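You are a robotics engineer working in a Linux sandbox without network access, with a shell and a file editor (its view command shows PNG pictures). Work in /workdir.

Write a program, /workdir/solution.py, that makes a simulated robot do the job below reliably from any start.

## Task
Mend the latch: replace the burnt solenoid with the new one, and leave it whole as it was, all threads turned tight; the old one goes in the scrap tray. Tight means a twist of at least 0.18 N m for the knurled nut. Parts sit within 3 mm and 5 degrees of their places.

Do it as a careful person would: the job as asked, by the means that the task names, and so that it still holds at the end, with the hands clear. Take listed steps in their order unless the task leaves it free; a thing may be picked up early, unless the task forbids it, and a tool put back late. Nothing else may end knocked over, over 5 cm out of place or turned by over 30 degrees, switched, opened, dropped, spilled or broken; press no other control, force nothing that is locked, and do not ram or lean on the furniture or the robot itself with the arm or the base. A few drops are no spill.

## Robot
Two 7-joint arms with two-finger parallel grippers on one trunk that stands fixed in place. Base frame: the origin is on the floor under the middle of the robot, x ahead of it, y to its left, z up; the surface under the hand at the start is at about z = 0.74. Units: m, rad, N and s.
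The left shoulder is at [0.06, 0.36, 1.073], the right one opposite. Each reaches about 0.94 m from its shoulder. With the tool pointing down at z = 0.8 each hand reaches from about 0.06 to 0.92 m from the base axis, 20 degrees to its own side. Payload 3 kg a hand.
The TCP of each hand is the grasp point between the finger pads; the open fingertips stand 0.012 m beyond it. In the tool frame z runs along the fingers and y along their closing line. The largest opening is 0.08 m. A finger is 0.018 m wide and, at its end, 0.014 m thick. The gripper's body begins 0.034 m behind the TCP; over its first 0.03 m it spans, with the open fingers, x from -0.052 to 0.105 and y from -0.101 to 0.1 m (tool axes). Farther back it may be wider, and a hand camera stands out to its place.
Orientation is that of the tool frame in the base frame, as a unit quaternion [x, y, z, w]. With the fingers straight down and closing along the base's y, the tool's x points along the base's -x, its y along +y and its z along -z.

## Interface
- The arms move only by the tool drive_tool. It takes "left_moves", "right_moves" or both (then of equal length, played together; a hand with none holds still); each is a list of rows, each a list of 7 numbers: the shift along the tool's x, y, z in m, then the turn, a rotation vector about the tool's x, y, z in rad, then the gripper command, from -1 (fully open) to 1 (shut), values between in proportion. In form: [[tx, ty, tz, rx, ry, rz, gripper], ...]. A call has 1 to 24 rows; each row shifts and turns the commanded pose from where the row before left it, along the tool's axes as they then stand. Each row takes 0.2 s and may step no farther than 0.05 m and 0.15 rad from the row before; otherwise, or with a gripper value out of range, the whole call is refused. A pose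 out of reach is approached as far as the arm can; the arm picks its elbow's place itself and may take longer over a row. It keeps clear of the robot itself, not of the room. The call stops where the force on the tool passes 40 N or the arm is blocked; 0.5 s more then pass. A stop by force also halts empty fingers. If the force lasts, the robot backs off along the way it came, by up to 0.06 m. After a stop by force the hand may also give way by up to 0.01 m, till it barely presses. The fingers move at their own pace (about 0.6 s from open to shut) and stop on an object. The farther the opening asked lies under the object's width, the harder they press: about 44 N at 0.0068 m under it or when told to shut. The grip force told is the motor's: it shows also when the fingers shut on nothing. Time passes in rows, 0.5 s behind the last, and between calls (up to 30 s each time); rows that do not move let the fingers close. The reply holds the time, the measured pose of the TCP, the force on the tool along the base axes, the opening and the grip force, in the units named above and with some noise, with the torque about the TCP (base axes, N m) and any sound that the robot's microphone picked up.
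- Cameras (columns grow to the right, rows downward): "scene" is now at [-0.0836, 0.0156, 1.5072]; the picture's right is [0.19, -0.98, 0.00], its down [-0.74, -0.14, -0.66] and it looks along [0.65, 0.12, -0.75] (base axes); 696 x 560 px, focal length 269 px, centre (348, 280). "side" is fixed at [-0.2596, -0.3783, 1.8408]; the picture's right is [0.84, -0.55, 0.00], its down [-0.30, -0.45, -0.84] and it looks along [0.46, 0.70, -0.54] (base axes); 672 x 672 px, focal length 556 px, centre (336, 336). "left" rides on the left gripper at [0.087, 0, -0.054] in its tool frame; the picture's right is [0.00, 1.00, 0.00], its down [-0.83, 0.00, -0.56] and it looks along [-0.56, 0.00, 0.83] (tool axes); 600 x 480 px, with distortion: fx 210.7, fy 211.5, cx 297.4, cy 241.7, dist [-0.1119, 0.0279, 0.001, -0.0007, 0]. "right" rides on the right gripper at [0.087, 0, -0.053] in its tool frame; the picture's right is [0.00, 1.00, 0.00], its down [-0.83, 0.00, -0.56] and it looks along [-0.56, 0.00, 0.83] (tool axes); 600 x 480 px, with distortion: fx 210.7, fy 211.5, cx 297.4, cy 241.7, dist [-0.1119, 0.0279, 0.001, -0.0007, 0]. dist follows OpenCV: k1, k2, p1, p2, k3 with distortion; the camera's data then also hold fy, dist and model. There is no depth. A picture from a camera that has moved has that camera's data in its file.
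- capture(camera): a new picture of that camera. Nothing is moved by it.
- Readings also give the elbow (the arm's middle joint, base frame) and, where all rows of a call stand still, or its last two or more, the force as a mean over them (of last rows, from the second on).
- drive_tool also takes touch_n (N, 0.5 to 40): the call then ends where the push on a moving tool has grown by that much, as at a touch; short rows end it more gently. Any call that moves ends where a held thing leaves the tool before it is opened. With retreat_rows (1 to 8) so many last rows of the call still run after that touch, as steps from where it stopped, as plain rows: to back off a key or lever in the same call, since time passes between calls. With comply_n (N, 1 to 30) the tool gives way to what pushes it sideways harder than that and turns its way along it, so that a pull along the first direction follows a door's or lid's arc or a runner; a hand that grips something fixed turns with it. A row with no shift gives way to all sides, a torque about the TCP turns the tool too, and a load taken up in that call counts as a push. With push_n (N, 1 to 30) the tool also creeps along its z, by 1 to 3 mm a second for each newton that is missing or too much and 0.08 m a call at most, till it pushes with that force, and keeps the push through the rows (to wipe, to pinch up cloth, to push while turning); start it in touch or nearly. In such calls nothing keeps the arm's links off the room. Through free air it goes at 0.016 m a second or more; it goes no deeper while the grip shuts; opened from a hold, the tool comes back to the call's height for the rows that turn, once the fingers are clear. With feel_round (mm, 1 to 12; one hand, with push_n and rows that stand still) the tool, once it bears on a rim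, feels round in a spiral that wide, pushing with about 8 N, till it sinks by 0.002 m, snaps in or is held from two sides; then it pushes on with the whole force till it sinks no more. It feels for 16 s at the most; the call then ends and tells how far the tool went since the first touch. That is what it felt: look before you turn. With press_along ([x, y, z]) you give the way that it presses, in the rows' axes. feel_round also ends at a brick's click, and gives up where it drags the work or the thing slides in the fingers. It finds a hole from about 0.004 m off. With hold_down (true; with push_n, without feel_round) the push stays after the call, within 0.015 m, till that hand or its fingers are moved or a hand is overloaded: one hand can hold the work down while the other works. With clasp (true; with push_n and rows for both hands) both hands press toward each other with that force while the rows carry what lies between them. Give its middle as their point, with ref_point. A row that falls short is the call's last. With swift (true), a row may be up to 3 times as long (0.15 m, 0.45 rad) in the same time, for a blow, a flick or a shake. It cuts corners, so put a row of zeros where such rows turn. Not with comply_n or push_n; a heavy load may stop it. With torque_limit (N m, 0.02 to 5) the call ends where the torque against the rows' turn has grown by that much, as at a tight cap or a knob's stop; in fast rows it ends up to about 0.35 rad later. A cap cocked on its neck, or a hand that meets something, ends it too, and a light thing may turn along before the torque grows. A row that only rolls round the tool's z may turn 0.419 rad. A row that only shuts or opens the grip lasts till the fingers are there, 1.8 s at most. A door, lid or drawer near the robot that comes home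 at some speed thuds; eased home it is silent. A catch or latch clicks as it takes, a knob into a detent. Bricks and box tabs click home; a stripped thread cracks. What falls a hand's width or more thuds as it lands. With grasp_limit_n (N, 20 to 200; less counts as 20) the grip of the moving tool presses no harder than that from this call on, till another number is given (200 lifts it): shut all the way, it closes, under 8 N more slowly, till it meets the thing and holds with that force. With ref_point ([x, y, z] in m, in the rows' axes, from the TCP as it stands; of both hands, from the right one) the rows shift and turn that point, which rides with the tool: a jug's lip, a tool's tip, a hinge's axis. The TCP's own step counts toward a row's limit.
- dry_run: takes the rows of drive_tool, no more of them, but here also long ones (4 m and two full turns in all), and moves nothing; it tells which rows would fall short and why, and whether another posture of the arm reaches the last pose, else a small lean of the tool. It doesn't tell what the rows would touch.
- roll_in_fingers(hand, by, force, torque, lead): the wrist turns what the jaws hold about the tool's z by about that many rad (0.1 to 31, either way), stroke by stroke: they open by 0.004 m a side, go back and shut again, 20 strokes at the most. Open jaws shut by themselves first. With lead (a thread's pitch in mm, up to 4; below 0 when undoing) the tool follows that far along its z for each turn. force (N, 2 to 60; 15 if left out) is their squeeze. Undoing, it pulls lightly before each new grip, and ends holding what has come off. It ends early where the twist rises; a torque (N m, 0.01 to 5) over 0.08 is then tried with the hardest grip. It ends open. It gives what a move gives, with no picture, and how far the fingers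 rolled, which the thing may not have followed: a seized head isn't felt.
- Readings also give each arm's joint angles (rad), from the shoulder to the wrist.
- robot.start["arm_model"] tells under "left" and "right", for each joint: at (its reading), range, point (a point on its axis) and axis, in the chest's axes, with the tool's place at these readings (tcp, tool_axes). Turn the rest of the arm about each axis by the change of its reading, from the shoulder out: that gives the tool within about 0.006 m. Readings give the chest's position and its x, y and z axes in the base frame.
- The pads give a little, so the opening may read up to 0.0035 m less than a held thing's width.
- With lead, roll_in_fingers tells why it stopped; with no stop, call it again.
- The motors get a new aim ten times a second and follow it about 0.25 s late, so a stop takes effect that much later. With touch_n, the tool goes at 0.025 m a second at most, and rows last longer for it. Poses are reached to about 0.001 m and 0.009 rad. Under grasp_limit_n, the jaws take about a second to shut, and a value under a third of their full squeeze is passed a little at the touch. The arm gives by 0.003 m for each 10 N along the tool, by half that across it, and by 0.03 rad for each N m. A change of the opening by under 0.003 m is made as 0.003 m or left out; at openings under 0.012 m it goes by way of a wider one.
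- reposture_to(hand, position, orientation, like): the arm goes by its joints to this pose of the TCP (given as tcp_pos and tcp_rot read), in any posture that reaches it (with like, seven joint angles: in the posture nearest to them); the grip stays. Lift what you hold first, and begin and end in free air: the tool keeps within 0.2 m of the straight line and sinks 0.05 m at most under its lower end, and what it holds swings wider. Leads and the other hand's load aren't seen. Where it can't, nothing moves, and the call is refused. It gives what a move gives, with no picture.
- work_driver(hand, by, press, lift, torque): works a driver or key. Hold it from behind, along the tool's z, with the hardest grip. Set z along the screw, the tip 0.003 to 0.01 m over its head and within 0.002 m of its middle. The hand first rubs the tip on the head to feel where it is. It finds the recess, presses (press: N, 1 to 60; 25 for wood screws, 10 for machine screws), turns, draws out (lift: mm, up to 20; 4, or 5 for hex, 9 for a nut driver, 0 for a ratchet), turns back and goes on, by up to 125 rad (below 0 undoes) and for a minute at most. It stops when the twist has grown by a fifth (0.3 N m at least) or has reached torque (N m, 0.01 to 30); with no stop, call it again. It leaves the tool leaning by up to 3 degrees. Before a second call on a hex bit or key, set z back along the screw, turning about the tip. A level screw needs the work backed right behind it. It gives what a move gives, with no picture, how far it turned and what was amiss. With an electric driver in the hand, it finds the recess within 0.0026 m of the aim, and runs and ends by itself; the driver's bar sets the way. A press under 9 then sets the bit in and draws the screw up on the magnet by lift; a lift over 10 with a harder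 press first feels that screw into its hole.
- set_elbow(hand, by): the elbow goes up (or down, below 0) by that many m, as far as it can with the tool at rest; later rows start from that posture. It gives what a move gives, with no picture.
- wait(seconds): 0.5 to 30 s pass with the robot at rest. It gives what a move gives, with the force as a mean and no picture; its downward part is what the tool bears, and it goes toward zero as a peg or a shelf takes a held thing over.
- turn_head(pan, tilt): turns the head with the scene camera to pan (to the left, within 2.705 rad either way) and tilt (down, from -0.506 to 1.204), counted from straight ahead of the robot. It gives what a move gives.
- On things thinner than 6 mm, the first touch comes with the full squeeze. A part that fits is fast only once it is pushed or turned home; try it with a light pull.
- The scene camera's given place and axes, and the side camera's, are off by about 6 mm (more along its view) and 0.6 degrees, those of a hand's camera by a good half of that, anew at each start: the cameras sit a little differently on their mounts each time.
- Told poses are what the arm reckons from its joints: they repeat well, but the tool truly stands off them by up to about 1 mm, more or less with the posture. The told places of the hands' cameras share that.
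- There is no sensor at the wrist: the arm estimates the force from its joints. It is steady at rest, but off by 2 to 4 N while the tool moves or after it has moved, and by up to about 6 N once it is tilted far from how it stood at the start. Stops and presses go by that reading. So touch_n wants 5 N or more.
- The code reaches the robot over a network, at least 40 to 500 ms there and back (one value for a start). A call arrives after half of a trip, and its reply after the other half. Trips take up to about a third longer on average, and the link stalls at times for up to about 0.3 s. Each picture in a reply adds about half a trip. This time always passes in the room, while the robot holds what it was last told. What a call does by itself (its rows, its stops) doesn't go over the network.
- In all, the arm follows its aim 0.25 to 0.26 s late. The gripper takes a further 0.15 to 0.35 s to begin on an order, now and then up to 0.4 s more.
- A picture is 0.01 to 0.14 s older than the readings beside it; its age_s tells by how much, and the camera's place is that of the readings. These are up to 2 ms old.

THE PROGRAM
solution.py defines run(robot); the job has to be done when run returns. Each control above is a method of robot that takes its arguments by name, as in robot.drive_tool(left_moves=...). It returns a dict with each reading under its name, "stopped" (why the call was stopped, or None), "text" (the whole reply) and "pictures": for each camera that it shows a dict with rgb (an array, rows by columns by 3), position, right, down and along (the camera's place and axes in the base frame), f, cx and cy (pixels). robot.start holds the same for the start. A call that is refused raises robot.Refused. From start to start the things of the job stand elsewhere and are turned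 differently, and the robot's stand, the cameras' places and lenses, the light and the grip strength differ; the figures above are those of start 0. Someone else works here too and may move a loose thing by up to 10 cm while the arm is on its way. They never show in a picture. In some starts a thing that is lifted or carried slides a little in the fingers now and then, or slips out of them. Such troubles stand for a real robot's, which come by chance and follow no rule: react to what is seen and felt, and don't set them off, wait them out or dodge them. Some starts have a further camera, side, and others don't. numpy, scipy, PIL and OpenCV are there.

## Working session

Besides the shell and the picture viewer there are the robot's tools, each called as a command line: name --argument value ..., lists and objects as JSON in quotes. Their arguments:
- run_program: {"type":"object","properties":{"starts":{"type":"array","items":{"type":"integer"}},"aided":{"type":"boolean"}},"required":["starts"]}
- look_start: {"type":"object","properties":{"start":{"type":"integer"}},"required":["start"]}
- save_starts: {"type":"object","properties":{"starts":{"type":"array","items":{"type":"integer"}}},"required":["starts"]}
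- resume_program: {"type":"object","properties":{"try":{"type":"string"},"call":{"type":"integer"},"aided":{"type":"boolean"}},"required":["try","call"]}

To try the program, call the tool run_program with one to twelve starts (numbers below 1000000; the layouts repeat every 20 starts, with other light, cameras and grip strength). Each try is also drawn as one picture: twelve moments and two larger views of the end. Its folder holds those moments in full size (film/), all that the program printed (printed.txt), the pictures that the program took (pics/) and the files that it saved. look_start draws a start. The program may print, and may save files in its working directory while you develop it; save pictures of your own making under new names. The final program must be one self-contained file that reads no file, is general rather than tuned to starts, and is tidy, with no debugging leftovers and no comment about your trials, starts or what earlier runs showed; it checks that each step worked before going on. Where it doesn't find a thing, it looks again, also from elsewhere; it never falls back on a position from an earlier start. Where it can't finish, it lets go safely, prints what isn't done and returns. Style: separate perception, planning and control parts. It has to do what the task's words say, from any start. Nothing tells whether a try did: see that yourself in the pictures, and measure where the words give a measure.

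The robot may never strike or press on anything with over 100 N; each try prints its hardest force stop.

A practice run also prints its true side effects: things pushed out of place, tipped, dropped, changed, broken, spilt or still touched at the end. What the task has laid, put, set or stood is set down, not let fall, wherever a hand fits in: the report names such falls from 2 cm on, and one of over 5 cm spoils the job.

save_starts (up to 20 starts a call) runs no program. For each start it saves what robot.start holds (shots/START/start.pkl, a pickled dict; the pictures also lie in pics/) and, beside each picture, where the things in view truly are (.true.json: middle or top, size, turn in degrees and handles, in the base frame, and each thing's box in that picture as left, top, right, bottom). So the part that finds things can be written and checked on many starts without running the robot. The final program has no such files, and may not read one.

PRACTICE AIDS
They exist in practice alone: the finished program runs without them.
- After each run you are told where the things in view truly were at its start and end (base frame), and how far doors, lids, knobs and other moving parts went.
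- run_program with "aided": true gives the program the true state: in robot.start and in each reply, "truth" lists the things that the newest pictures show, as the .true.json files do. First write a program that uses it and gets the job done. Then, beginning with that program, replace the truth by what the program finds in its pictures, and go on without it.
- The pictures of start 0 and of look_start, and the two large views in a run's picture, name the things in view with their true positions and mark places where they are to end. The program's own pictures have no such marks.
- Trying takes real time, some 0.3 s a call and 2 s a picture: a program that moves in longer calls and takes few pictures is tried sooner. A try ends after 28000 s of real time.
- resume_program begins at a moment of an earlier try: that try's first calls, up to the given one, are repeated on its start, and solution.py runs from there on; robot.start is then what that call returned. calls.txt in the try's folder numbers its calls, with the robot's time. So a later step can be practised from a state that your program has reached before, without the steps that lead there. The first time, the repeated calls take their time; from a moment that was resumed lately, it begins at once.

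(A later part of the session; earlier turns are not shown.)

```bash
cd /workdir && cat src/f_job.py
```

```text
# ---------------------------------------------------------------------------
# The job
# ---------------------------------------------------------------------------

THREAD = 0.006            # how far the nut rises before it is free
NUT_GRIP_Z = 0.019        # of the TCP over the nut's seat
NUT_TORQUE = 0.3          # leaves room for the error of the reading
STROKE = np.radians(270)
MOST_STROKES = 14
MOUNT_SLACK = (0.003, 0.003, 0.008, 0.007, 0.007, 0.007)


class Job:
    def __init__(self, robot):
        self.robot = robot
        self.arms = {side: Arm(robot, side) for side in SIDE}
        self.right = self.arms["right"]
        self.latch = None
        self.bench = None
        self.where = {}               # the last known pose of each part
        self.seated = set()           # the parts that sit in the latch
        self.plunger_known = False    # whether the new solenoid's pose points to its plunger
        self.calibrated = set()       # the arms whose camera's mount is known
        self.held = None              # the grasp in which a part is held
        self.failed = []              # hand poses at which a grasp has gone wrong

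    # The steps, in their order

    def steps(self):
        return [("find the latch", self.survey),
                ("find the tray and the new solenoid", self.take_stock),
                ("take the nut off", lambda: self.take_off(NUT)),
                ("take the cover off", lambda: self.take_off(COVER)),
                ("find the burnt solenoid", self.find_pocket),
                ("put the burnt solenoid in the scrap tray", self.scrap_old),
                ("fit the new solenoid", lambda: self.install(NEW)),
                ("put the cover back", lambda: self.install(COVER)),
                ("turn the nut tight", self.refit_nut),
                ("take the hands away", self.withdraw)]

    def survey(self):
        """Finds the latch, calibrates the right camera on it and maps the table."""
        arm = self.right
        self.rest(self.arms["left"])
        high, latch = self.find_latch()
        closed = latch_scene({COVER, NUT})
        views = [high]
        for z, turn in ((0.16, -np.pi / 2), (0.10, np.pi / 2), (0.09, 0)):
            hand = latch @ shift(z=z, rz=turn)
            arm.reach(upright(hand, heading(arm.aim)), hand, rest=2)
            views.append(arm.look())
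        found = fit(views, closed, latch, (0.01, 0.01, 0, 0, 0, 0.05), (), MOUNT_SLACK, (24, 14, 8, 4, 2, 2))
        if found.support < 0.6:
            raise Trouble("the latch does not look as expected")

        height = arm.feel_height(found.pose @ SEAT[NUT], NUT.jaw_gap)
        if abs(height) > 0.004:
            raise Trouble("the cover's top is not where it seemed")
        found = fit(views, closed, shift(z=height) @ found.pose, (0.002, 0.002, 0, 0, 0, 0.01), (), MOUNT_SLACK, (4, 2, 2))
        self.latch, arm.mount = found.pose, found.mount
        self.calibrated.add(arm)
        self.seated = {NUT, COVER, OLD}
        self.where = {part: self.seat(part) for part in self.seated}

        trays = [(TRAY.solids[0], pose) for score, pose in blobs(high, TRAY)[:1] if score > 0.6]
        self.bench = Bench(high, self.latch, self.scene() + trays)
        for part in (TRAY, NEW):
            self.where.update((part, pose) for pose in candidates(high, part, self.bench)[:1])

    def take_stock(self):
        """Looks for what the first view did not show, so that nothing is put down on it."""
        if TRAY not in self.where:
            self.look_in_tray()
        if NEW not in self.where:
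            self.locate(NEW)

    def take_off(self, part):
        self.locate(part)
        if room(apply(self.where[part], block_points(part)), self.bodies(part)) < 0.015:
            self.pick(part, "right", [])
            self.park()

    def find_pocket(self):
        """Looks into the open latch for the burnt solenoid, which tells which way round the latch is."""
        ends = [self.latch, self.latch @ shift(rz=np.pi)]
        for turn in (0, -np.pi / 2):
            self.travel(self.right, self.latch @ shift(z=0.1, rz=turn), rest=1)
            view = self.right.look()
            shares = [colour_share(view, OLD, end @ SEAT[OLD]) for end in ends]
            if max(shares) > min(shares) + 0.3:
                if shares[1] > shares[0]:
                    self.latch = ends[1]
                    self.where[COVER] = COVER.turned(self.where[COVER], rz=np.pi)
                self.where[OLD] = self.seat(OLD)
                return
        raise Trouble("the burnt solenoid does not show in the latch")

    def scrap_old(self):
        if not self.look_in_tray() or OLD in self.seated:
            self.fetch(OLD, nearer_side(self.where[TRAY]), tray_places(self.where[TRAY]))
            self.set_down(self.over_tray())
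            if not self.look_in_tray():
                raise Trouble("the burnt solenoid does not show in the tray")
        del self.where[OLD]

    def install(self, part):
        self.fetch(part, "right", [self.seat(part)])
        self.insert(self.seat(part), 0.002)
        self.release(self.seat(part))
        self.locate(part)
        if part not in self.seated:
            raise Trouble(f"the {part.name} does not sit in its place")

    def refit_nut(self):
        wound = with_wrist("right", shift(z=THREAD) @ self.seat(NUT), STROKE / 2)
        self.fetch(NUT, "right", [wound])
        self.catch_thread(wound)
        self.run_down()
        self.release(self.seat(NUT))
        if abs(self.right.feel_height(upright(self.seat(NUT) @ shift(z=NUT.height), heading(self.right.aim)), 0.012)) > 0.002:
            raise Trouble("the nut has come tight short of the cover")

    def withdraw(self):
        for arm in self.arms.values():
            self.rest(arm)

    # What is known

    @property
    def holder(self):
        return self.arms[self.held.side]

    def seat(self, part):
        return self.latch @ SEAT[part]

    def loose(self, *without):
        """The parts other than these and the held one, with their poses."""
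        return [(part, pose) for part, pose in self.where.items() if part not in (*without, self.held and self.held.part)]

    def scene(self, *without):
        """What the cameras should see, but for the given parts."""
        parts = self.loose(TRAY, *without)
        if self.held and self.held.part not in without:
            parts.append((self.held.part, self.holder.pose @ self.held.offset))
        return placed((*LATCH_BASE, LATCH_RIM), self.latch) + [body for part, pose in parts for body in placed(part.solids, pose)]

    def clutter(self, *without):
        return [(block(part), pose) for part, pose in self.loose(*without)] + self.bench.heaps

    def bodies(self, *without):
        """What the hands must keep clear of."""
        return placed(LATCH_BLOCKS, self.latch) + self.clutter(*without) + [self.bench.leaflet]

    def surroundings(self, *without):
        return Surroundings(placed(LATCH_BLOCKS, self.latch) + self.clutter(*without), self.bench.leaflet, self.failed)

    # Looking

    def find_latch(self):
        """Looks down on the latch from high up; returns that view and the latch's rough pose."""
        arm = self.right
        for rough in self.latch_hints():
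            arm.reach(at_height(arm.aim, max(arm.aim[2, 3], REST["right"][2, 3])),
                      shift(rough[0, 3] + 0.037, rough[1, 3] - 0.12, 1.10), rest=1)
            view = arm.look()
            for score, pose in blobs(view, COVER, TABLE + PLATE_Z):
                if score > 0.8 and apart(pose, rough) < 0.04:
                    latch = at_height(upright(pose, heading(pose) % np.pi), TABLE)
                    return view, fit([view], latch_scene({COVER, NUT}), latch, (0.01, 0.01, 0, 0, 0, 0.1), spans=(4, 2)).pose
        raise Trouble("the latch is nowhere to be seen")

    def latch_hints(self):
        """Places where the head's camera sees something like the cover: as it stands, then with the hands away."""
        for pan in (None, 0.0, 0.4, -0.4):
            if pan is not None:
                self.withdraw()
                self.robot.turn_head(pan=pan, tilt=0.95)
            view = View(self.robot.capture(camera="scene")["pictures"]["scene"])
            yield from (pose for score, pose in blobs(view, COVER, TABLE + PLATE_Z)[:2]
                        if score > 0.8 and comfortable("right", upright(pose, 0)))

    def calibrate(self, arm):
        """Finds how an arm's camera sits on its mount, from two opposite views of the latch."""
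        views = []
        for z, turn in ((0.16, np.pi / 2), (0.11, -np.pi / 2)):
            self.go(arm, self.latch @ shift(z=z, rz=turn), rest=2)
            views.append(arm.look())
        found = fit(views, latch_scene(self.seated - {OLD}), self.latch, (0,) * 6, (), MOUNT_SLACK, (16, 8, 4, 2, 2))
        if found.support < 0.5:
            raise Trouble(f"the {arm.side} camera does not show the latch as expected")
        arm.mount = found.mount
        self.calibrated.add(arm)

    def views_of(self, side, spot, height):
        """Views of a spot from four sides, taken one by one."""
        arm = self.arms[side]
        arm.open(WIDEST)
        hands = viewpoints(side, spot, height, arm.wrist, hand_points(WIDEST), self.bodies())
        self.travel(arm, hands[0], rest=1)
        yield arm.look()
        for hand in hands[1:]:
            arm.reach(hand, rest=1)
            yield arm.look()
        arm.raise_elbow()

    def study(self, part, spot, height):
        side = "right" if comfortable("right", with_wrist("right", shift(*spot), 0)) else nearer_side(shift(*spot))
        return Study(list(self.views_of(side, spot, height)), part, self.scene(part), self.bench)

    def searches(self, part):
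        """Points at which a part may be: its last known place, then what shows from high over the table."""
        last = part.middle(self.where.get(part, self.latch))
        if part in self.where:
            yield last
        for sideways in (0.0, -0.18, 0.12):
            yield from self.study(part, self.latch[:3, 3] + (0, sideways, 0), 0.25).spots(last, 0.6)[:3]

    def locate(self, part):
        """Finds a part, however it lies, and notes its pose."""
        if part in self.seated:
            return
        for spot in self.searches(part):
            for last in (False, True):
                study = self.study(part, spot, 0.06 + part.length / 4)
                pose = study.find(spot)
                if pose is None:
                    break
                if last or apart(shift(*part.middle(pose)), shift(*spot)) < 0.03:
                    return self.note(part, pose, study.views)
                spot = part.middle(pose)
        raise Trouble(f"the {part.name} is nowhere to be seen")

    def note(self, part, pose, views):
        if sits(part, pose, self.seat(part)):
            self.seated.add(part)
            pose = self.seat(part)
        if part is NEW:
            ahead = plunger_ahead(views, pose) if stands(pose) else None
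            self.plunger_known = ahead is not None
            pose = ahead if self.plunger_known else pose
        elif part is COVER:
            pose = facing_like(part, pose, self.where[part])
        self.where[part] = pose

    def look_in_tray(self):
        """Finds the tray and notes its pose; returns whether something lies in it."""
        for spot in self.searches(TRAY):
            guess = self.where.get(TRAY, shift(*spot[:2], TABLE))
            for view in self.views_of(nearer_side(shift(*spot)), spot, 0.09):
                tray = sight(view, TRAY, guess, self.scene(), self.bench)
                if tray is not None:
                    self.where[TRAY] = tray
                    if apart(tray, shift(*spot)) > 0.04:
                        raise Trouble("the tray has been moved")
                    return filled(view, tray)
        raise Trouble("the tray is nowhere to be seen")

    def still_there(self, part, view):
        """Whether a standing part is where it was found; notes where the view shows it."""
        pose = self.where[part]
        seen = sight(view, part, pose, self.scene(part), self.bench)
        if seen is None:
            return colour_share(view, part, pose, self.scene(part)) > 0.5
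        self.where[part] = seen
        return alike(seen, pose, 0.004)

    def follow_slide(self):
        """Looks whether the held part has sunk or tipped between the pads."""
        grasp = self.held
        seen = in_fingers(self.holder.look(), grasp.part, grasp.offset, self.scene(grasp.part), resting=False)
        if seen is not None and (abs(seen - grasp.offset)[2, 3] > 0.0015 or lean(np.linalg.inv(grasp.offset) @ seen) > 0.05):
            grasp.offset = seen

    # Moving

    def passage(self, arm):
        """The points that move with a hand, what they must keep clear of, and how high over the table."""
        points = hand_points(arm.opening)
        if not self.held:
            return points, self.bodies(), 0.04
        part = self.held.part
        return np.vstack([points, apply(self.held.offset, block_points(part))]), self.bodies(), 0.04 if part is OLD else 0.01

    def clear_over(self, arm, hand):
        """The lowest pose over a hand pose from which the hand is free to move."""
        return at_height(hand, clear_heights(hand[None], *self.passage(arm))[0])

    def rest(self, arm):
        rest = REST[arm.side]
        if apart(arm.aim, rest) < 0.01:
            return
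        if self.bench:
            self.go(arm, rest)
        else:
            arm.reach(at_height(upright(arm.aim), rest[2, 3]), rest)

    def travel(self, arm, goal, rest=0):
        for other in self.arms.values():
            if other is not arm:
                self.rest(other)
        if arm not in self.calibrated:
            self.calibrate(arm)
        self.go(arm, goal, rest)

    def go(self, arm, goal, rest=0):
        speed = 0.12 if self.held else 0.24
        turn = wrist_turn(arm.side, arm.aim, goal, arm.wrist)
        arm.reach(*route(arm.aim, goal, turn, 0.8 * speed * ROW_TIME, *self.passage(arm)), speed=speed, rest=rest)
        self.check_grip()

    def check_grip(self):
        if self.held and not self.holder.holds(self.held.width):
            raise Trouble(f"the {self.held.part.name} has slipped out")

    # Taking and putting

    def fetch(self, part, side, goals):
        """Takes a part so that it can be brought to a goal; by way of the table where it lies badly."""
        for _ in range(5):
            self.locate(part)
            self.pick(part, side, goals if part is not NEW or self.plunger_known else [])
            if self.held.direct:
                return
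            self.park()
        raise Trouble(f"the {part.name} cannot be taken the right way round")

    def pick(self, part, side, goals):
        """Grips a part where it was found and lifts it clear."""
        if part is NUT and part in self.seated:
            return self.unscrew()
        pose, surroundings = self.where[part], self.surroundings(part)
        proper = (part in self.seated or stands(pose)) and proper_grasp(part, pose, side, goals, surroundings)
        grasp = proper or righting_grasp(part, pose, side, surroundings)
        if not grasp:
            raise Trouble(f"the fingers have no room at the {part.name}")
        arm, watched = self.arms[grasp.side], proper and part is not OLD
        arm.open(grasp.gap)
        self.travel(arm, standoff(grasp.hand_at(pose), part, pose), rest=1)
        if watched and part not in self.seated and not self.still_there(part, arm.look()):
            raise Trouble(f"the {part.name} has been moved")
        self.grip(arm, grasp)
        if watched and part not in self.seated:
            seen = in_fingers(arm.look(), part, grasp.offset, self.scene(part), resting=True)
            grasp.offset = grasp.offset if seen is None else seen
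        self.lift_out()
        if watched:
            self.follow_slide()

    def grip(self, arm, grasp):
        part, pose = grasp.part, self.where[grasp.part]
        hand = grasp.hand_at(pose)
        self.failed.append(hand)
        arm.settle(standoff(hand, part, pose))
        if arm.approach(hand) and arm.miss(hand)[0] > 0.004:
            raise Trouble(f"the hand met something on its way to the {part.name}")
        arm.close()
        if not arm.holds(grasp.width):
            self.seated.discard(part)
            raise Trouble(f"the fingers did not close on the {part.name}")
        self.failed.pop()
        grasp.offset = np.linalg.inv(arm.aim) @ pose
        self.held = grasp

    def lift_out(self):
        self.seated.discard(self.held.part)
        self.holder.reach(self.clear_over(self.holder, self.holder.aim), speed=0.025)
        self.check_grip()

    def park(self):
        self.set_down(parking_place(self.held, self.holder.aim, self.latch, self.clutter(), self.bench))

    def over_tray(self):
        """Brings the held solenoid over the tray; returns its place in there."""
        arm = self.holder
        for _ in range(4):
            tray = self.where[TRAY]
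            place = handiest(self.held, tray_places(tray), arm.aim, self.surroundings(TRAY))
            self.travel(arm, self.clear_over(arm, self.held.hand_at(place)), rest=1)
            seen = sight(arm.look(), TRAY, tray, self.scene(), self.bench)
            if seen is None:
                break
            self.where[TRAY] = seen
            if alike(seen, tray, 0.012):
                return seen @ np.linalg.inv(tray) @ place
        raise Trouble("the tray does not stay in its place")

    def set_down(self, place):
        arm, part = self.holder, self.held.part
        hand = self.held.hand_at(place)
        self.travel(arm, self.clear_over(arm, hand))
        touched = arm.lower(hand[2, 3] - 0.02)
        self.check_grip()
        if not touched or arm.pose[2, 3] > hand[2, 3] + 0.018:
            raise Trouble(f"the {part.name} did not come to rest where it should")
        self.release(place)

    def release(self, place):
        arm, grasp = self.holder, self.held
        self.where[grasp.part], self.held = place, None
        arm.open(grasp.gap)
        arm.reach(standoff(arm.aim, grasp.part, place), speed=0.1)

    def insert(self, seat, tolerance):
        """Lowers the held part to its seat, feeling for the way in where it does not go at once."""
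        arm, grasp = self.holder, self.held
        stage = seat @ shift(x=-0.02) if grasp.part is NEW else seat      # keeps the plunger off the stud
        for _ in range(3):
            self.travel(arm, self.clear_over(arm, grasp.hand_at(stage)), rest=2)
            self.follow_slide()
            hand = grasp.hand_at(seat)
            above = at_height(hand, self.clear_over(arm, grasp.hand_at(stage))[2, 3])
            arm.reach(above, speed=0.05, rest=1)
            arm.settle(above)
            for press in (lambda: arm.lower(hand[2, 3] - 0.005), lambda: arm.lower(hand[2, 3] - 0.005, 12), arm.feel_in):
                press()
                self.check_grip()
                if arm.pose[2, 3] < hand[2, 3] + tolerance:
                    return
            arm.reach(at_height(arm.aim, above[2, 3]), speed=0.025)
        raise Trouble(f"the {grasp.part.name} does not go into its place")

    # The nut

    def grip_nut(self, wrist, force=FULL_GRIP):
        """Grips the nut on its stud anew, with the wrist wound to this angle."""
        arm = self.right
        hand = with_wrist("right", self.seat(NUT) @ shift(z=NUT_GRIP_Z), wrist)
        self.held = None
        arm.open(NUT.jaw_gap)
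        arm.raise_elbow()
        if apart(arm.aim, hand) > 0.003 or arm.aim[2, 3] > hand[2, 3] + 0.008:
            self.travel(arm, standoff(hand, NUT, shift(z=THREAD) @ self.seat(NUT)))
            arm.settle(arm.aim)
            if arm.approach(hand):
                raise Trouble("the hand met something on its way to the nut")
        else:
            arm.reach(upright(hand, heading(arm.aim)), hand)
        arm.close(force)
        if not arm.holds(NUT.width):
            self.seated.discard(NUT)
            raise Trouble("the fingers did not close on the nut")
        self.held = Grasp(NUT, "right", shift(z=THREAD - NUT_GRIP_Z), NUT.width, NUT.jaw_gap, np.eye(4), True)

    def unscrew(self):
        for _ in range(MOST_STROKES):
            self.grip_nut(-STROKE / 2)
            self.right.twist(STROKE, 0.4)
            if self.right.comes_free():
                return self.lift_out()
        raise Trouble("the nut does not come off")

    def catch_thread(self, wound):
        """Turns the held nut on its stud under a light push, till it no longer lifts off."""
        arm = self.right
        for _ in range(3):
            self.insert(wound @ shift(rz=heading(self.held.offset)), 0.0013)
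            arm.move(at_height(arm.aim, arm.pose[2, 3] - 0.0025))
            arm.twist(-STROKE, 0.2, torque_limit=NUT_TORQUE)
            if not arm.comes_free():
                self.seated.add(NUT)
                self.where[NUT] = self.seat(NUT)
                return
        raise Trouble("the nut does not catch its thread")

    def run_down(self):
        for left in reversed(range(MOST_STROKES)):
            self.grip_nut(STROKE / 2, 30)
            _, stopped = self.right.twist(-STROKE, 0.4, torque_limit=0.2)
            if (stopped or not left) and self.comes_tight():
                return
        raise Trouble("the nut does not come tight")

    def comes_tight(self):
        """Turns the nut slowly; it is tight when it twice in a row meets the full twist almost at once."""
        firm = 0
        for _ in range(5):
            self.grip_nut(0.5)
            angle, stopped = self.right.twist(-1.0, 0.05, torque_limit=NUT_TORQUE)
            firm = firm + 1 if angle < 0.3 else 0
            if firm == 2 or not stopped:
                break
        return firm == 2

    # Mishaps

    def attempt(self, step, tries=8):
        """Does a step, starting it over from a safe state when something goes wrong."""
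        for left in reversed(range(tries)):
            try:
                return step()
            except Trouble as trouble:
                print(f"{trouble}; {'trying again' if left else 'giving up'}")
                self.let_go()
                if not left:
                    raise

    def let_go(self):
        """Puts down what is carried, or notes where it was lost, and raises the hands."""
        if self.held and self.held.part not in self.seated:
            arm = self.holder
            arm.pause()
            for _ in range(2):
                if self.held and arm.holds(self.held.width):
                    with suppress(Trouble):
                        self.park()
            if self.held:
                if arm.holds(self.held.width):
                    arm.lower(TABLE)
                self.where[self.held.part] = arm.pose @ self.held.offset
        self.held = None
        for arm in self.arms.values():
            if arm.pose[2, 3] < TABLE + 0.1:
                arm.open(min(max(arm.gap, arm.opening + 0.012), WIDEST))
                arm.move(at_height(arm.pose, TABLE + 0.11), speed=0.06)


def run(robot):
    job = Job(robot)
    steps = job.steps()
    for done, (_, step) in enumerate(steps):
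        try:
            job.attempt(step)
        except (Trouble, robot.Refused) as trouble:
            if not isinstance(trouble, Trouble):
                job.let_go()
            print(f"Stopped: {trouble}. Not done: {'; '.join(name for name, _ in steps[done:])}.")
            return
    print("The latch is mended, and the burnt solenoid lies in the scrap tray.")
```

```bash
cd /workdir && cat src/d_plan.py src/e_ctrl.py
```

```text
# ---------------------------------------------------------------------------
# Planning
# ---------------------------------------------------------------------------

SIDE = {"left": 1, "right": -1}
SHOULDER = {side: np.array([0.06, 0.36 * sign]) for side, sign in SIDE.items()}
REST = {side: shift(0.36, 0.40 * sign, 1.08) for side, sign in SIDE.items()}
NEAREST, FARTHEST = 0.25, 0.785   # of the wrist from the shoulder, seen from above
WRIST_MIDDLE = np.pi / 4          # by which the middle of the last joint's range points inward
WRIST_RANGE = np.radians(150)
MOST_LEAN = 1.0
MARGIN = 0.008                    # between what moves and what stands
LATCH_BLOCKS = (Solid("other", slab(0.200, 0.084, 0, 0.010), 1.0), Solid("other", slab(0.176, 0.060, 0, PLATE_Z), 1.0),
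                Solid("other", slab(0.128, 0.044, 0, 0.023), 1.0), Solid("other", slab(0.012, 0.012, 0, STUD_Z), 1.0))


def from_shoulder(side, pose):
    return pose[..., :2, 3] - SHOULDER[side]


def bearing(side, pose):
    out = from_shoulder(side, pose)
    return np.arctan2(out[..., 1], out[..., 0])


def wrist_angle(side, pose):
    """How far the last joint is from the middle of its range at a hand pose."""
    return wrapped(heading(pose) - bearing(side, pose) + SIDE[side] * WRIST_MIDDLE)


def with_wrist(side, pose, angle):
    """The hand pose at the same place that has this wrist angle."""
    return upright(pose, heading(pose) + angle - wrist_angle(side, pose))


def wrist_turn(side, start, goal, wrist):
    """The turn about the vertical between two hand poses that stays within the wrist's range."""
    return wrist_angle(side, goal) - wrist + bearing(side, goal) - bearing(side, start)


def comfortable(side, pose):
    """Whether an arm reaches a hand pose, or each of a stack, without its hand coming in line with its forearm."""
    out, tilt = from_shoulder(side, pose), pose[..., :2, 2]
    distance = np.linalg.norm(out + 0.2 * tilt, axis=-1)
    return ((distance > NEAREST) & (distance < FARTHEST) & (lean(pose) < MOST_LEAN)
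            & (np.sum(tilt * out, axis=-1) > -0.27 * np.linalg.norm(out, axis=-1))
            & (abs(wrist_angle(side, pose)) < WRIST_RANGE - 1.4 * lean(pose)))


def nearer_side(pose):
    return min(SIDE, key=lambda side: np.linalg.norm(from_shoulder(side, pose)))


def extent(part):
    """Half the length and half the width of a part; a solenoid's plunger counts at both ends."""
    return part.length / 2 + (PLUNGER if part in (NEW, OLD) else 0), part.width / 2


@cache
def block(part):
    length, width = extent(part)
    return Solid("other", slab(2 * length, 2 * width, 0, part.height), 1.0)


def block_points(part):
    spread = (np.linspace(-half, half, int(half / 0.007) + 2) for half in extent(part))
    return np.array(box(*spread, (0, part.height)))


def finger_points(gap):
    return np.array([(x, side * (gap / 2 + out * share), z) for z, out in ((-FINGERTIP, 0.014), (0.002, 0.019), (0.018, 0.03))
                     for x in (-0.009, 0.009) for side in (-1, 1) for share in (0, 0.5, 1)])


def hand_points(gap):
    """Points on the underside of the hand: fingers, palm and camera."""
    palm = [(x, y, PALM if abs(x) < 0.04 else 0.044)
            for x in np.linspace(-0.052, 0.052, 7) for y in np.linspace(-0.101, 0.101, 13)]
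    camera = [(x, y, z) for x, z in ((-0.07, 0.035), (-0.093, 0.045), (-0.105, 0.062)) for y in np.linspace(-0.04, 0.04, 5)]
    return np.vstack([finger_points(gap), palm, camera])


def room(points, bodies):
    """The least distance of points (in the last but one axis) from placed solids."""
    return np.min([-depth_in(body, points).max(axis=-1) for body in bodies], axis=0)


def clear_heights(poses, points, bodies, floor):
    """How high each of a stack of poses must be for its points to stay over the floor height and off the bodies."""
    points = apply(poses, points)
    lifts = [TABLE + floor - points[..., 2].min(axis=1)]
    for solid, place in bodies:
        normals = solid.planes[:, :3] @ place[:3, :3].T
        heights = (points - place[:3, 3]) @ normals.T + solid.planes[:, 3]
        lifts.append(((MARGIN - heights) / np.maximum(normals[:, 2], 1e-6)).min(axis=2).max(axis=1))
    return poses[:, 2, 3] + np.maximum(np.max(lifts, axis=0), 0)


def between(start, goal, turn, stride):
    """Evenly spaced hand poses from start to goal, both included, turning about the vertical by turn."""
    first, last = (Rotation.from_matrix((shift(rz=-heading(pose)) @ pose)[:3, :3]).as_rotvec() for pose in (start, goal))
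    way = goal[:3, 3] - start[:3, 3]
    count = int(np.ceil(max(np.linalg.norm(way) / stride, (abs(turn) + np.linalg.norm(last - first)) / 0.14, 1) - 1e-6))
    return np.array([shift(*(start[:3, 3] + share * way), rz=heading(start) + share * turn)
                     @ shift(0, 0, 0, *(first + share * (last - first))) for share in np.linspace(0, 1, count + 1)])


def route(start, goal, turn, stride, points, bodies, floor):
    """Hand poses that lead from start to goal and pass low over what lies between."""
    poses = between(start, goal, turn, stride)
    straight = poses[:, 2, 3].copy()
    heights = clear_heights(poses, points, bodies, floor)
    poses[:, 2, 3] = np.maximum(straight, ndimage.maximum_filter1d(np.where(heights > straight + 1e-6, heights, 0), 3))
    raised = poses[:, 2, 3] > straight + 1e-6
    return list(poses[0 if raised[0] else 1:]) + [goal] * int(raised[-1])


def viewpoints(side, spot, height, wrist, points, bodies):
    """Four hand poses over a spot, or as near as the arm reaches, a quarter turn apart; the handiest first."""
    out = spot[:2] - SHOULDER[side]
    out *= np.clip(np.linalg.norm(out), NEAREST + 0.05, FARTHEST - 0.01) / np.linalg.norm(out)
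    ring = np.array([shift(*(SHOULDER[side] + out), spot[2] + height, rz=angle) for angle in np.arange(12) * np.pi / 6])
    centre = at_height(ring[0], clear_heights(ring, points, bodies, 0.04).max() + 0.005)
    return [with_wrist(side, centre, np.copysign(np.pi / 4, wrist) * k) for k in (3, 1, -1, -3)]


@dataclass
class Grasp:
    part: Part
    side: str
    offset: np.ndarray        # the part's pose in the hand's frame
    width: float              # of the part between the pads
    gap: float                # of the jaws on the way to it
    rest: np.ndarray          # how the part is to stand when it is put down over the origin
    direct: bool = False      # whether the part can go to its goal in this grasp

    def hand_at(self, pose, above=0.0):
        """The hand pose that holds the part this far above a pose."""
        return shift(z=above) @ pose @ np.linalg.inv(self.offset)


def roominess(space):
    return np.where(space > 0.0005, np.minimum(space / 0.003, 1), -np.inf)


@dataclass
class Surroundings:
    """What a grasp has to fit in with."""
    bodies: list
    leaflet: tuple
    failed: list              # hand poses at which a grasp has gone wrong

    def merit(self, hands, gap):
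        points = apply(hands, hand_points(gap))
        space = np.min([room(points, self.bodies), (room(points, [self.leaflet]) + 0.012) / 8,
                        1.5 * (points[..., 2].min(axis=-1) - TABLE)], axis=0)
        differences = [np.linalg.norm((hands - hand) * (1, 1, 1, 15), axis=(-2, -1)) for hand in self.failed]
        return roominess(space) - 0.6 * sum(difference < 0.3 for difference in differences)


def proper_grasp(part, pose, side, goals, surroundings):
    """The roomiest grasp from straight above for an upright part, or None; if it can be, one that serves for a goal."""
    best, chosen = -np.inf, None
    for turn in np.arange(0, 2 * np.pi, np.pi if part.long else np.pi / 6):
        for gap, higher in ((part.jaw_gap, 0), (part.width + 0.009, 0), (part.width + 0.009, 0.004)):
            for arm in SIDE:
                grasp = Grasp(part, arm, shift(z=-part.grasp_z - higher, rz=turn), part.width, gap, np.eye(4))
                hand = grasp.hand_at(pose)
                ends = [grasp.hand_at(goal) if part.long else goal for goal in goals if arm == side or part is OLD]
                wrists = [wrist_angle(arm, end) for end in ends if comfortable(arm, end)]
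                grasp.direct = bool(wrists)
                merit = (surroundings.merit(hand, gap) + 0.9 * grasp.direct + 0.2 * (arm == side) - 0.2 * (gap != part.jaw_gap)
                         - 60 * higher - 0.05 * abs(np.subtract(wrists or 0, wrist_angle(arm, hand))).min())
                if comfortable(arm, hand) and merit > best:
                    best, chosen = merit, grasp
    return chosen


def grips(part):
    """Places for the pads on a part: a frame with y along the closing line, the width there, the jaws' gap,
    and how near the fingertips that place may come to lie."""
    if part is NUT:
        places = [(shift(z=z, rz=k * np.pi / 6), part.width, 0.040, 0.008) for z in (0.007, 0.010, 0.0135) for k in range(6)]
        places += [(shift(z=0.008, rx=np.pi / 2), part.height, 0.030, 0.008)]
    elif part is COVER:
        stations = np.linspace(-0.048, 0.048, 5)
        places = [(shift(x, 0, 0.016), part.width, 0.068, 0.012) for x in stations]
        places += [(shift(x, wall, 0.016, rx=np.pi / 2), part.height, 0.048, 0.004) for x in stations for wall in (-0.022, 0.022)]
    else:
        places = [(shift(z=0.012, rx=turn), part.width, 0.036, 0.012) for turn in (0, np.pi / 2)]
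        places += [(shift(z=0.012, rz=np.pi / 2), part.length + PLUNGER, 0.076, 0.008)]
    return [(frame @ shift(rz=turn), *sizes) for frame, *sizes in places for turn in (0, np.pi)]


def tips_needed(part, rest):
    """How many quarter turns it takes to get a part upright from the way it rests."""
    axis = np.argmax(abs(rest[2, :3]))
    if part in (NEW, OLD) and axis == 0:
        return 3      # it might be put on its plunger
    if part is OLD or rest[2, 2] > 0.7:
        return 0
    return 2 if axis == 2 or (part is COVER and axis == 1) else 1


def pivot(part, rest):
    """The level axis about which a part that rests like this is tipped next."""
    x, y, z = rest[:3, :3].T
    if part is COVER:
        return z if abs(y[2]) > 0.7 else y
    return np.cross(z, (0, 0, 1)) if part is NUT else x


def righting_grasp(part, pose, side, surroundings):
    """A grasp for a part that lies any way up, in which it can be put down as nearly upright as may be; or None."""
    angles, asides, depths = np.array(box(np.radians(np.arange(0, 360, 5)), (-0.004, 0, 0.004), (0, 0.004, 0.008, 0.012))).T
    holds = np.array([shift(ry=angle) @ shift(x=x, z=z) for angle, x, z in zip(angles, asides, depths)])
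    quarters, slants = np.array(box(np.arange(4) * np.pi / 2, np.radians((0, -5, 5, -10, 10)), (0,))).T[:2]
    turns = np.array([shift(ry=angle) for angle in quarters + slants])
    lowest = np.array([apply(turn @ holds, hand_points(0))[..., 2].min(axis=1) for turn in turns])
    leans = lean(turns[:, None] @ holds)
    best, chosen = -np.inf, None
    for frame, width, gap, deepest in grips(part):
        rests = turns @ np.linalg.inv(frame)
        heights = np.array([-part.lowest(rest) for rest in rests])
        costs = np.array([3 * tips_needed(part, rest) for rest in rests]) + 3 * abs(slants)
        endings = np.where(leans < MOST_LEAN, roominess(heights[:, None] + lowest) - costs[:, None] - 0.3 * leans, -np.inf)
        offsets, hands = np.linalg.inv(frame @ holds), pose @ frame @ holds
        fitting = (depths <= deepest) & (apply(offsets, block(part).corners)[..., 2].max(axis=1) < PALM - 0.002)
        for arm in SIDE:
            ks = np.flatnonzero(fitting & comfortable(arm, hands) & np.isfinite(endings.max(axis=0)))
            merits = (surroundings.merit(hands[ks], gap) + endings.max(axis=0)[ks] + 0.2 * (arm == side) - 0.3 * lean(hands[ks])
                      - 20 * (depths[ks] + abs(asides[ks])) - 10 * abs(frame[0, 3]) - 0.3 * (width != part.width))
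            if merits.max(initial=-np.inf) > best:
                best, k = merits.max(), ks[np.argmax(merits)]
                ending = np.argmax(endings[:, k])
                chosen = Grasp(part, arm, offsets[k], width, gap, shift(z=heights[ending]) @ rests[ending])
    return chosen


def standoff(hand, part, pose):
    """The pose from which the open fingers come down along their own planes to a hand pose."""
    up = np.array([0, 0, 1.0]) - hand[2, 1] * hand[:3, 1]
    depth = apply(pose, block(part).corners)[:, 2].max() - apply(hand, finger_points(0))[:, 2].min()
    return shift(*up * (depth + 0.015) / up[2]) @ hand


def parking_place(grasp, now, latch, others, bench):
    """A free place on the table for a held part, near the hand, from which the right arm can take it again."""
    part, tips = grasp.part, tips_needed(grasp.part, grasp.rest)
    fixed, loose = placed(LATCH_BLOCKS, latch), others + placed(LATCH_BLOCKS[-1:], latch)
    spots = np.array(box(latch[0, 3] + np.arange(-0.15, 0.24, 0.015), latch[1, 3] + np.arange(-0.39, 0.3, 0.015), (TABLE,)))
    moves = np.array([shift(*spot) for spot in spots[bench.inset(spots) > 0.03]])
    swing = np.array([point for point in box(*[np.linspace(-0.1, 0.1, 9)] * 2, (0,)) if np.hypot(*point[:2]) < 0.12])
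    best, chosen = -np.inf, None
    for turn in np.arange(0, 2 * np.pi, np.pi / 8):
        stand = shift(rz=heading(latch) + turn) @ grasp.rest
        places = moves[comfortable(grasp.side, grasp.hand_at(moves @ stand))] @ stand
        hands, again = grasp.hand_at(places), places @ shift(z=part.grasp_z)
        if tips:
            outward = from_shoulder("right", places)
            handy = 1 - 2 * abs(np.cross(np.c_[outward, 0 * outward[:, 0]], pivot(part, stand))[:, 2]) / np.linalg.norm(outward, axis=1)
            handy = handy + (np.linalg.norm(outward, axis=1) < FARTHEST - 0.08)
            ground = places[:, None, :3, 3] + swing
        else:
            handy = 1.0 * comfortable("right", again) + (part is OLD) * comfortable("left", again)
            ground = np.concatenate([apply(places, block_points(part)), apply(again, finger_points(part.jaw_gap)[:12])], axis=1)
        ground[..., 2] = TABLE + 0.002
        whole = apply(hands, hand_points(grasp.gap))
        space = np.min([bench.inset(apply(places, block(part).corners)).min(axis=1) / 0.08, room(ground, fixed) / 0.012,
                        room(ground, loose) / (0.012 if tips else 0.035), room(whole, [bench.leaflet]) / 0.04,
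                        room(ground, [bench.leaflet]) / 0.03], axis=0)
        turning = abs(wrist_angle(grasp.side, hands) - wrist_angle(grasp.side, now))
        merits = (roominess(room(whole, fixed + others)) + np.minimum(space, 1) + handy - 0.08 * turning
                  - 1.5 * np.linalg.norm(hands[:, :2, 3] - now[:2, 3], axis=1))
        merits[room(apply(places, block_points(part)), fixed + others) < 0.005] = -np.inf
        if merits.max(initial=-np.inf) > best:
            best, chosen = merits.max(), places[np.argmax(merits)]
    if chosen is None:
        raise Trouble(f"there is no room to put the {part.name} down")
    return chosen


def tray_places(tray):
    """Poses of a solenoid in the tray: in its middle, and aslant to leave room for plunger and fingers."""
    return [tray @ shift(z=0.004, rz=np.radians(angle)) for angle in (55, 125, 235, 305)]


def handiest(grasp, places, now, surroundings):
    """Of some places for a held part, the one that the arm reaches best from where it is."""
    hands = grasp.hand_at(np.array(places))
    turning = abs(wrist_angle(grasp.side, hands) - wrist_angle(grasp.side, now))
    merits = np.maximum(surroundings.merit(hands, grasp.gap), -1) + 10 * comfortable(grasp.side, hands) - 0.1 * turning
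    return places[np.argmax(merits)]


# ---------------------------------------------------------------------------
# Control
# ---------------------------------------------------------------------------

TOOL_SIGNS = np.array([-1.0, 1.0, -1.0])      # the tool's axes against the hand's upright ones
ROW_TIME = 0.2
ROWS_A_CALL = 24
TOUCH = 8.0
FULL_GRIP = 50


class Arm:
    """One arm with its gripper and camera. All poses are those of the upright hand frame."""

    def __init__(self, robot, side):
        self.robot = robot
        self.side = side
        self.reply = robot.start
        self.aim = self.pose
        self.gap = self.opening
        self.camera_to_hand = np.linalg.inv(camera_pose(robot.start["pictures"][side])) @ self.pose
        self.mount = np.eye(4)

    @property
    def pose(self):
        pose = shift(*self.reply[f"{self.side}_tcp_pos"])
        pose[:3, :3] = Rotation.from_quat(self.reply[f"{self.side}_tcp_rot"]).as_matrix() * TOOL_SIGNS
        return pose

    @property
    def opening(self):
        return self.reply[f"{self.side}_opening"]

    @property
    def joints(self):
        return self.reply[f"{self.side}_joint angles"]

    @property
    def wrist(self):
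        """The wrist angle of the aim, counted on past half a turn as the last joint tells."""
        joint = SIDE[self.side] * (self.joints[6] + WRIST_MIDDLE)
        return joint + wrapped(wrist_angle(self.side, self.aim) - joint)

    def holds(self, width):
        return self.gap == 0 and -0.004 < self.opening - width < 0.002

    def look(self):
        picture = self.robot.capture(camera=self.side)["pictures"][self.side]
        return View(picture, self.mount, self.camera_to_hand, self.opening)

    def drive(self, steps, **options):
        """Plays steps (shift and turn in the hand's frame); returns why they were stopped, or None."""
        command = float(np.clip(1 - 2 * self.gap / WIDEST, -1, 1))
        rows = [[*(np.tile(TOOL_SIGNS, 2) * step).tolist(), command] for step in steps]
        calls = -(-len(rows) // ROWS_A_CALL)
        for chunk in np.array_split(np.array(rows), calls):
            self.reply = self.robot.drive_tool(**{f"{self.side}_moves": chunk.tolist()}, **options)
            if self.reply["stopped"]:
                self.aim = self.pose
                break
        return self.reply["stopped"]

    def move(self, *targets, speed=0.2, rest=0, **options):
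        """Goes through the targets in straight lines; returns why it was stopped, or None."""
        steps, pose, wrist = [], self.aim, self.wrist
        for target in targets:
            steps += line_steps(pose, target, wrist_turn(self.side, pose, target, wrist), speed * ROW_TIME)
            pose, wrist = target, wrist_angle(self.side, target)
        self.aim = pose
        return self.drive(steps + [np.zeros(6)] * rest, **options)

    def reach(self, *targets, speed=0.2, rest=0):
        """A move through free air, which has to arrive."""
        stopped = self.move(*targets, speed=speed, rest=rest)
        distance, angle = self.miss(targets[-1])
        if stopped or distance > 0.008 or angle > 0.08:
            self.aim = self.pose
            raise Trouble(f"the {self.side} hand did not arrive ({stopped or 'it fell short'})")

    def settle(self, target):
        """Brings the measured pose as close to a nearby target as the arm allows."""
        for _ in range(2):
            distance, angle = self.miss(target)
            if distance < 0.0003 and angle < 0.004:
                break
            self.aim = self.pose
            self.reach(target, speed=0.05, rest=1)
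        self.aim = target

    def miss(self, target):
        error = np.linalg.inv(self.pose) @ target
        return np.linalg.norm(error[:3, 3]), Rotation.from_matrix(error[:3, :3]).magnitude()

    def approach(self, target, force=TOUCH):
        """Goes slowly and straight to a target; returns whether it met something on the way."""
        way = target[:3, 3] - self.aim[:3, 3]
        touched = self.move(target, speed=0.015, touch_n=force) is not None
        if touched:
            self.aim = shift(*way * (way @ (self.pose - target)[:3, 3]) / max(way @ way, 1e-12)) @ target
        return touched

    def lower(self, z, force=TOUCH):
        return self.approach(at_height(self.aim, z), force)

    def pause(self):
        self.drive([np.zeros(6)])

    def open(self, gap):
        if gap != self.gap:
            self.gap = gap
            self.pause()

    def close(self, force=FULL_GRIP):
        self.gap = 0
        self.drive([np.zeros(6)], grasp_limit_n=force)

    def raise_elbow(self):
        """Many turns of the wrist swing the elbow out; this brings it back up."""
        if abs(self.joints[2]) > 0.9:
            self.reply = self.robot.set_elbow(hand=self.side, by=0.2)

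    def feel_height(self, face, gap):
        """How far a level face lies above the given pose of it, as the fingertips find it."""
        hand = face @ shift(z=FINGERTIP)
        self.open(gap)
        self.reach(shift(z=0.015) @ hand, speed=0.1)
        self.lower(hand[2, 3] - 0.006)
        height = self.pose[2, 3] - hand[2, 3]
        self.reach(shift(z=0.007) @ self.aim)
        return height

    def feel_in(self):
        """Feels round for the seat of what the hand presses on its rim."""
        self.drive([np.zeros(6)] * 4, push_n=9, feel_round=3)
        self.aim = self.pose

    def twist(self, angle, step, **options):
        """Rolls the upright hand about its own axis; returns the angle turned and whether it was stopped."""
        count = int(np.ceil(abs(angle) / step))
        start, before = self.aim, self.wrist
        stopped = self.drive([np.array([0, 0, 0, 0, 0, angle / count])] * count, **options) is not None
        self.aim = upright(start, heading(self.pose)) if stopped else start @ shift(rz=angle)
        return abs(self.wrist - before), stopped

    def comes_free(self):
        """Pulls lightly at what the hand holds: it either follows, or the hand goes back."""
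        start = at_height(self.aim, self.pose[2, 3])
        for pull, least in ((0.003, 0.0012), (0.006, 0.0036)):
            self.move(shift(z=pull) @ start, rest=1)
            if self.pose[2, 3] - start[2, 3] < least:
                self.move(start)
                return False
        return True


def line_steps(start, goal, turn, stride):
    """Equal steps from one hand pose to another, turning about the vertical by turn."""
    if np.allclose(start[:3, 3], goal[:3, 3], atol=1e-9) and max(lean(start), lean(goal)) < 1e-6:
        count = max(1, int(np.ceil(abs(turn) / 0.4)))
        return [np.array([0, 0, 0, 0, 0, turn / count])] * count
    poses = between(start, goal, turn, stride)
    moves = np.linalg.inv(poses[:-1]) @ poses[1:]
    return list(np.c_[moves[:, :3, 3], Rotation.from_matrix(moves[:, :3, :3]).as_rotvec()])
```

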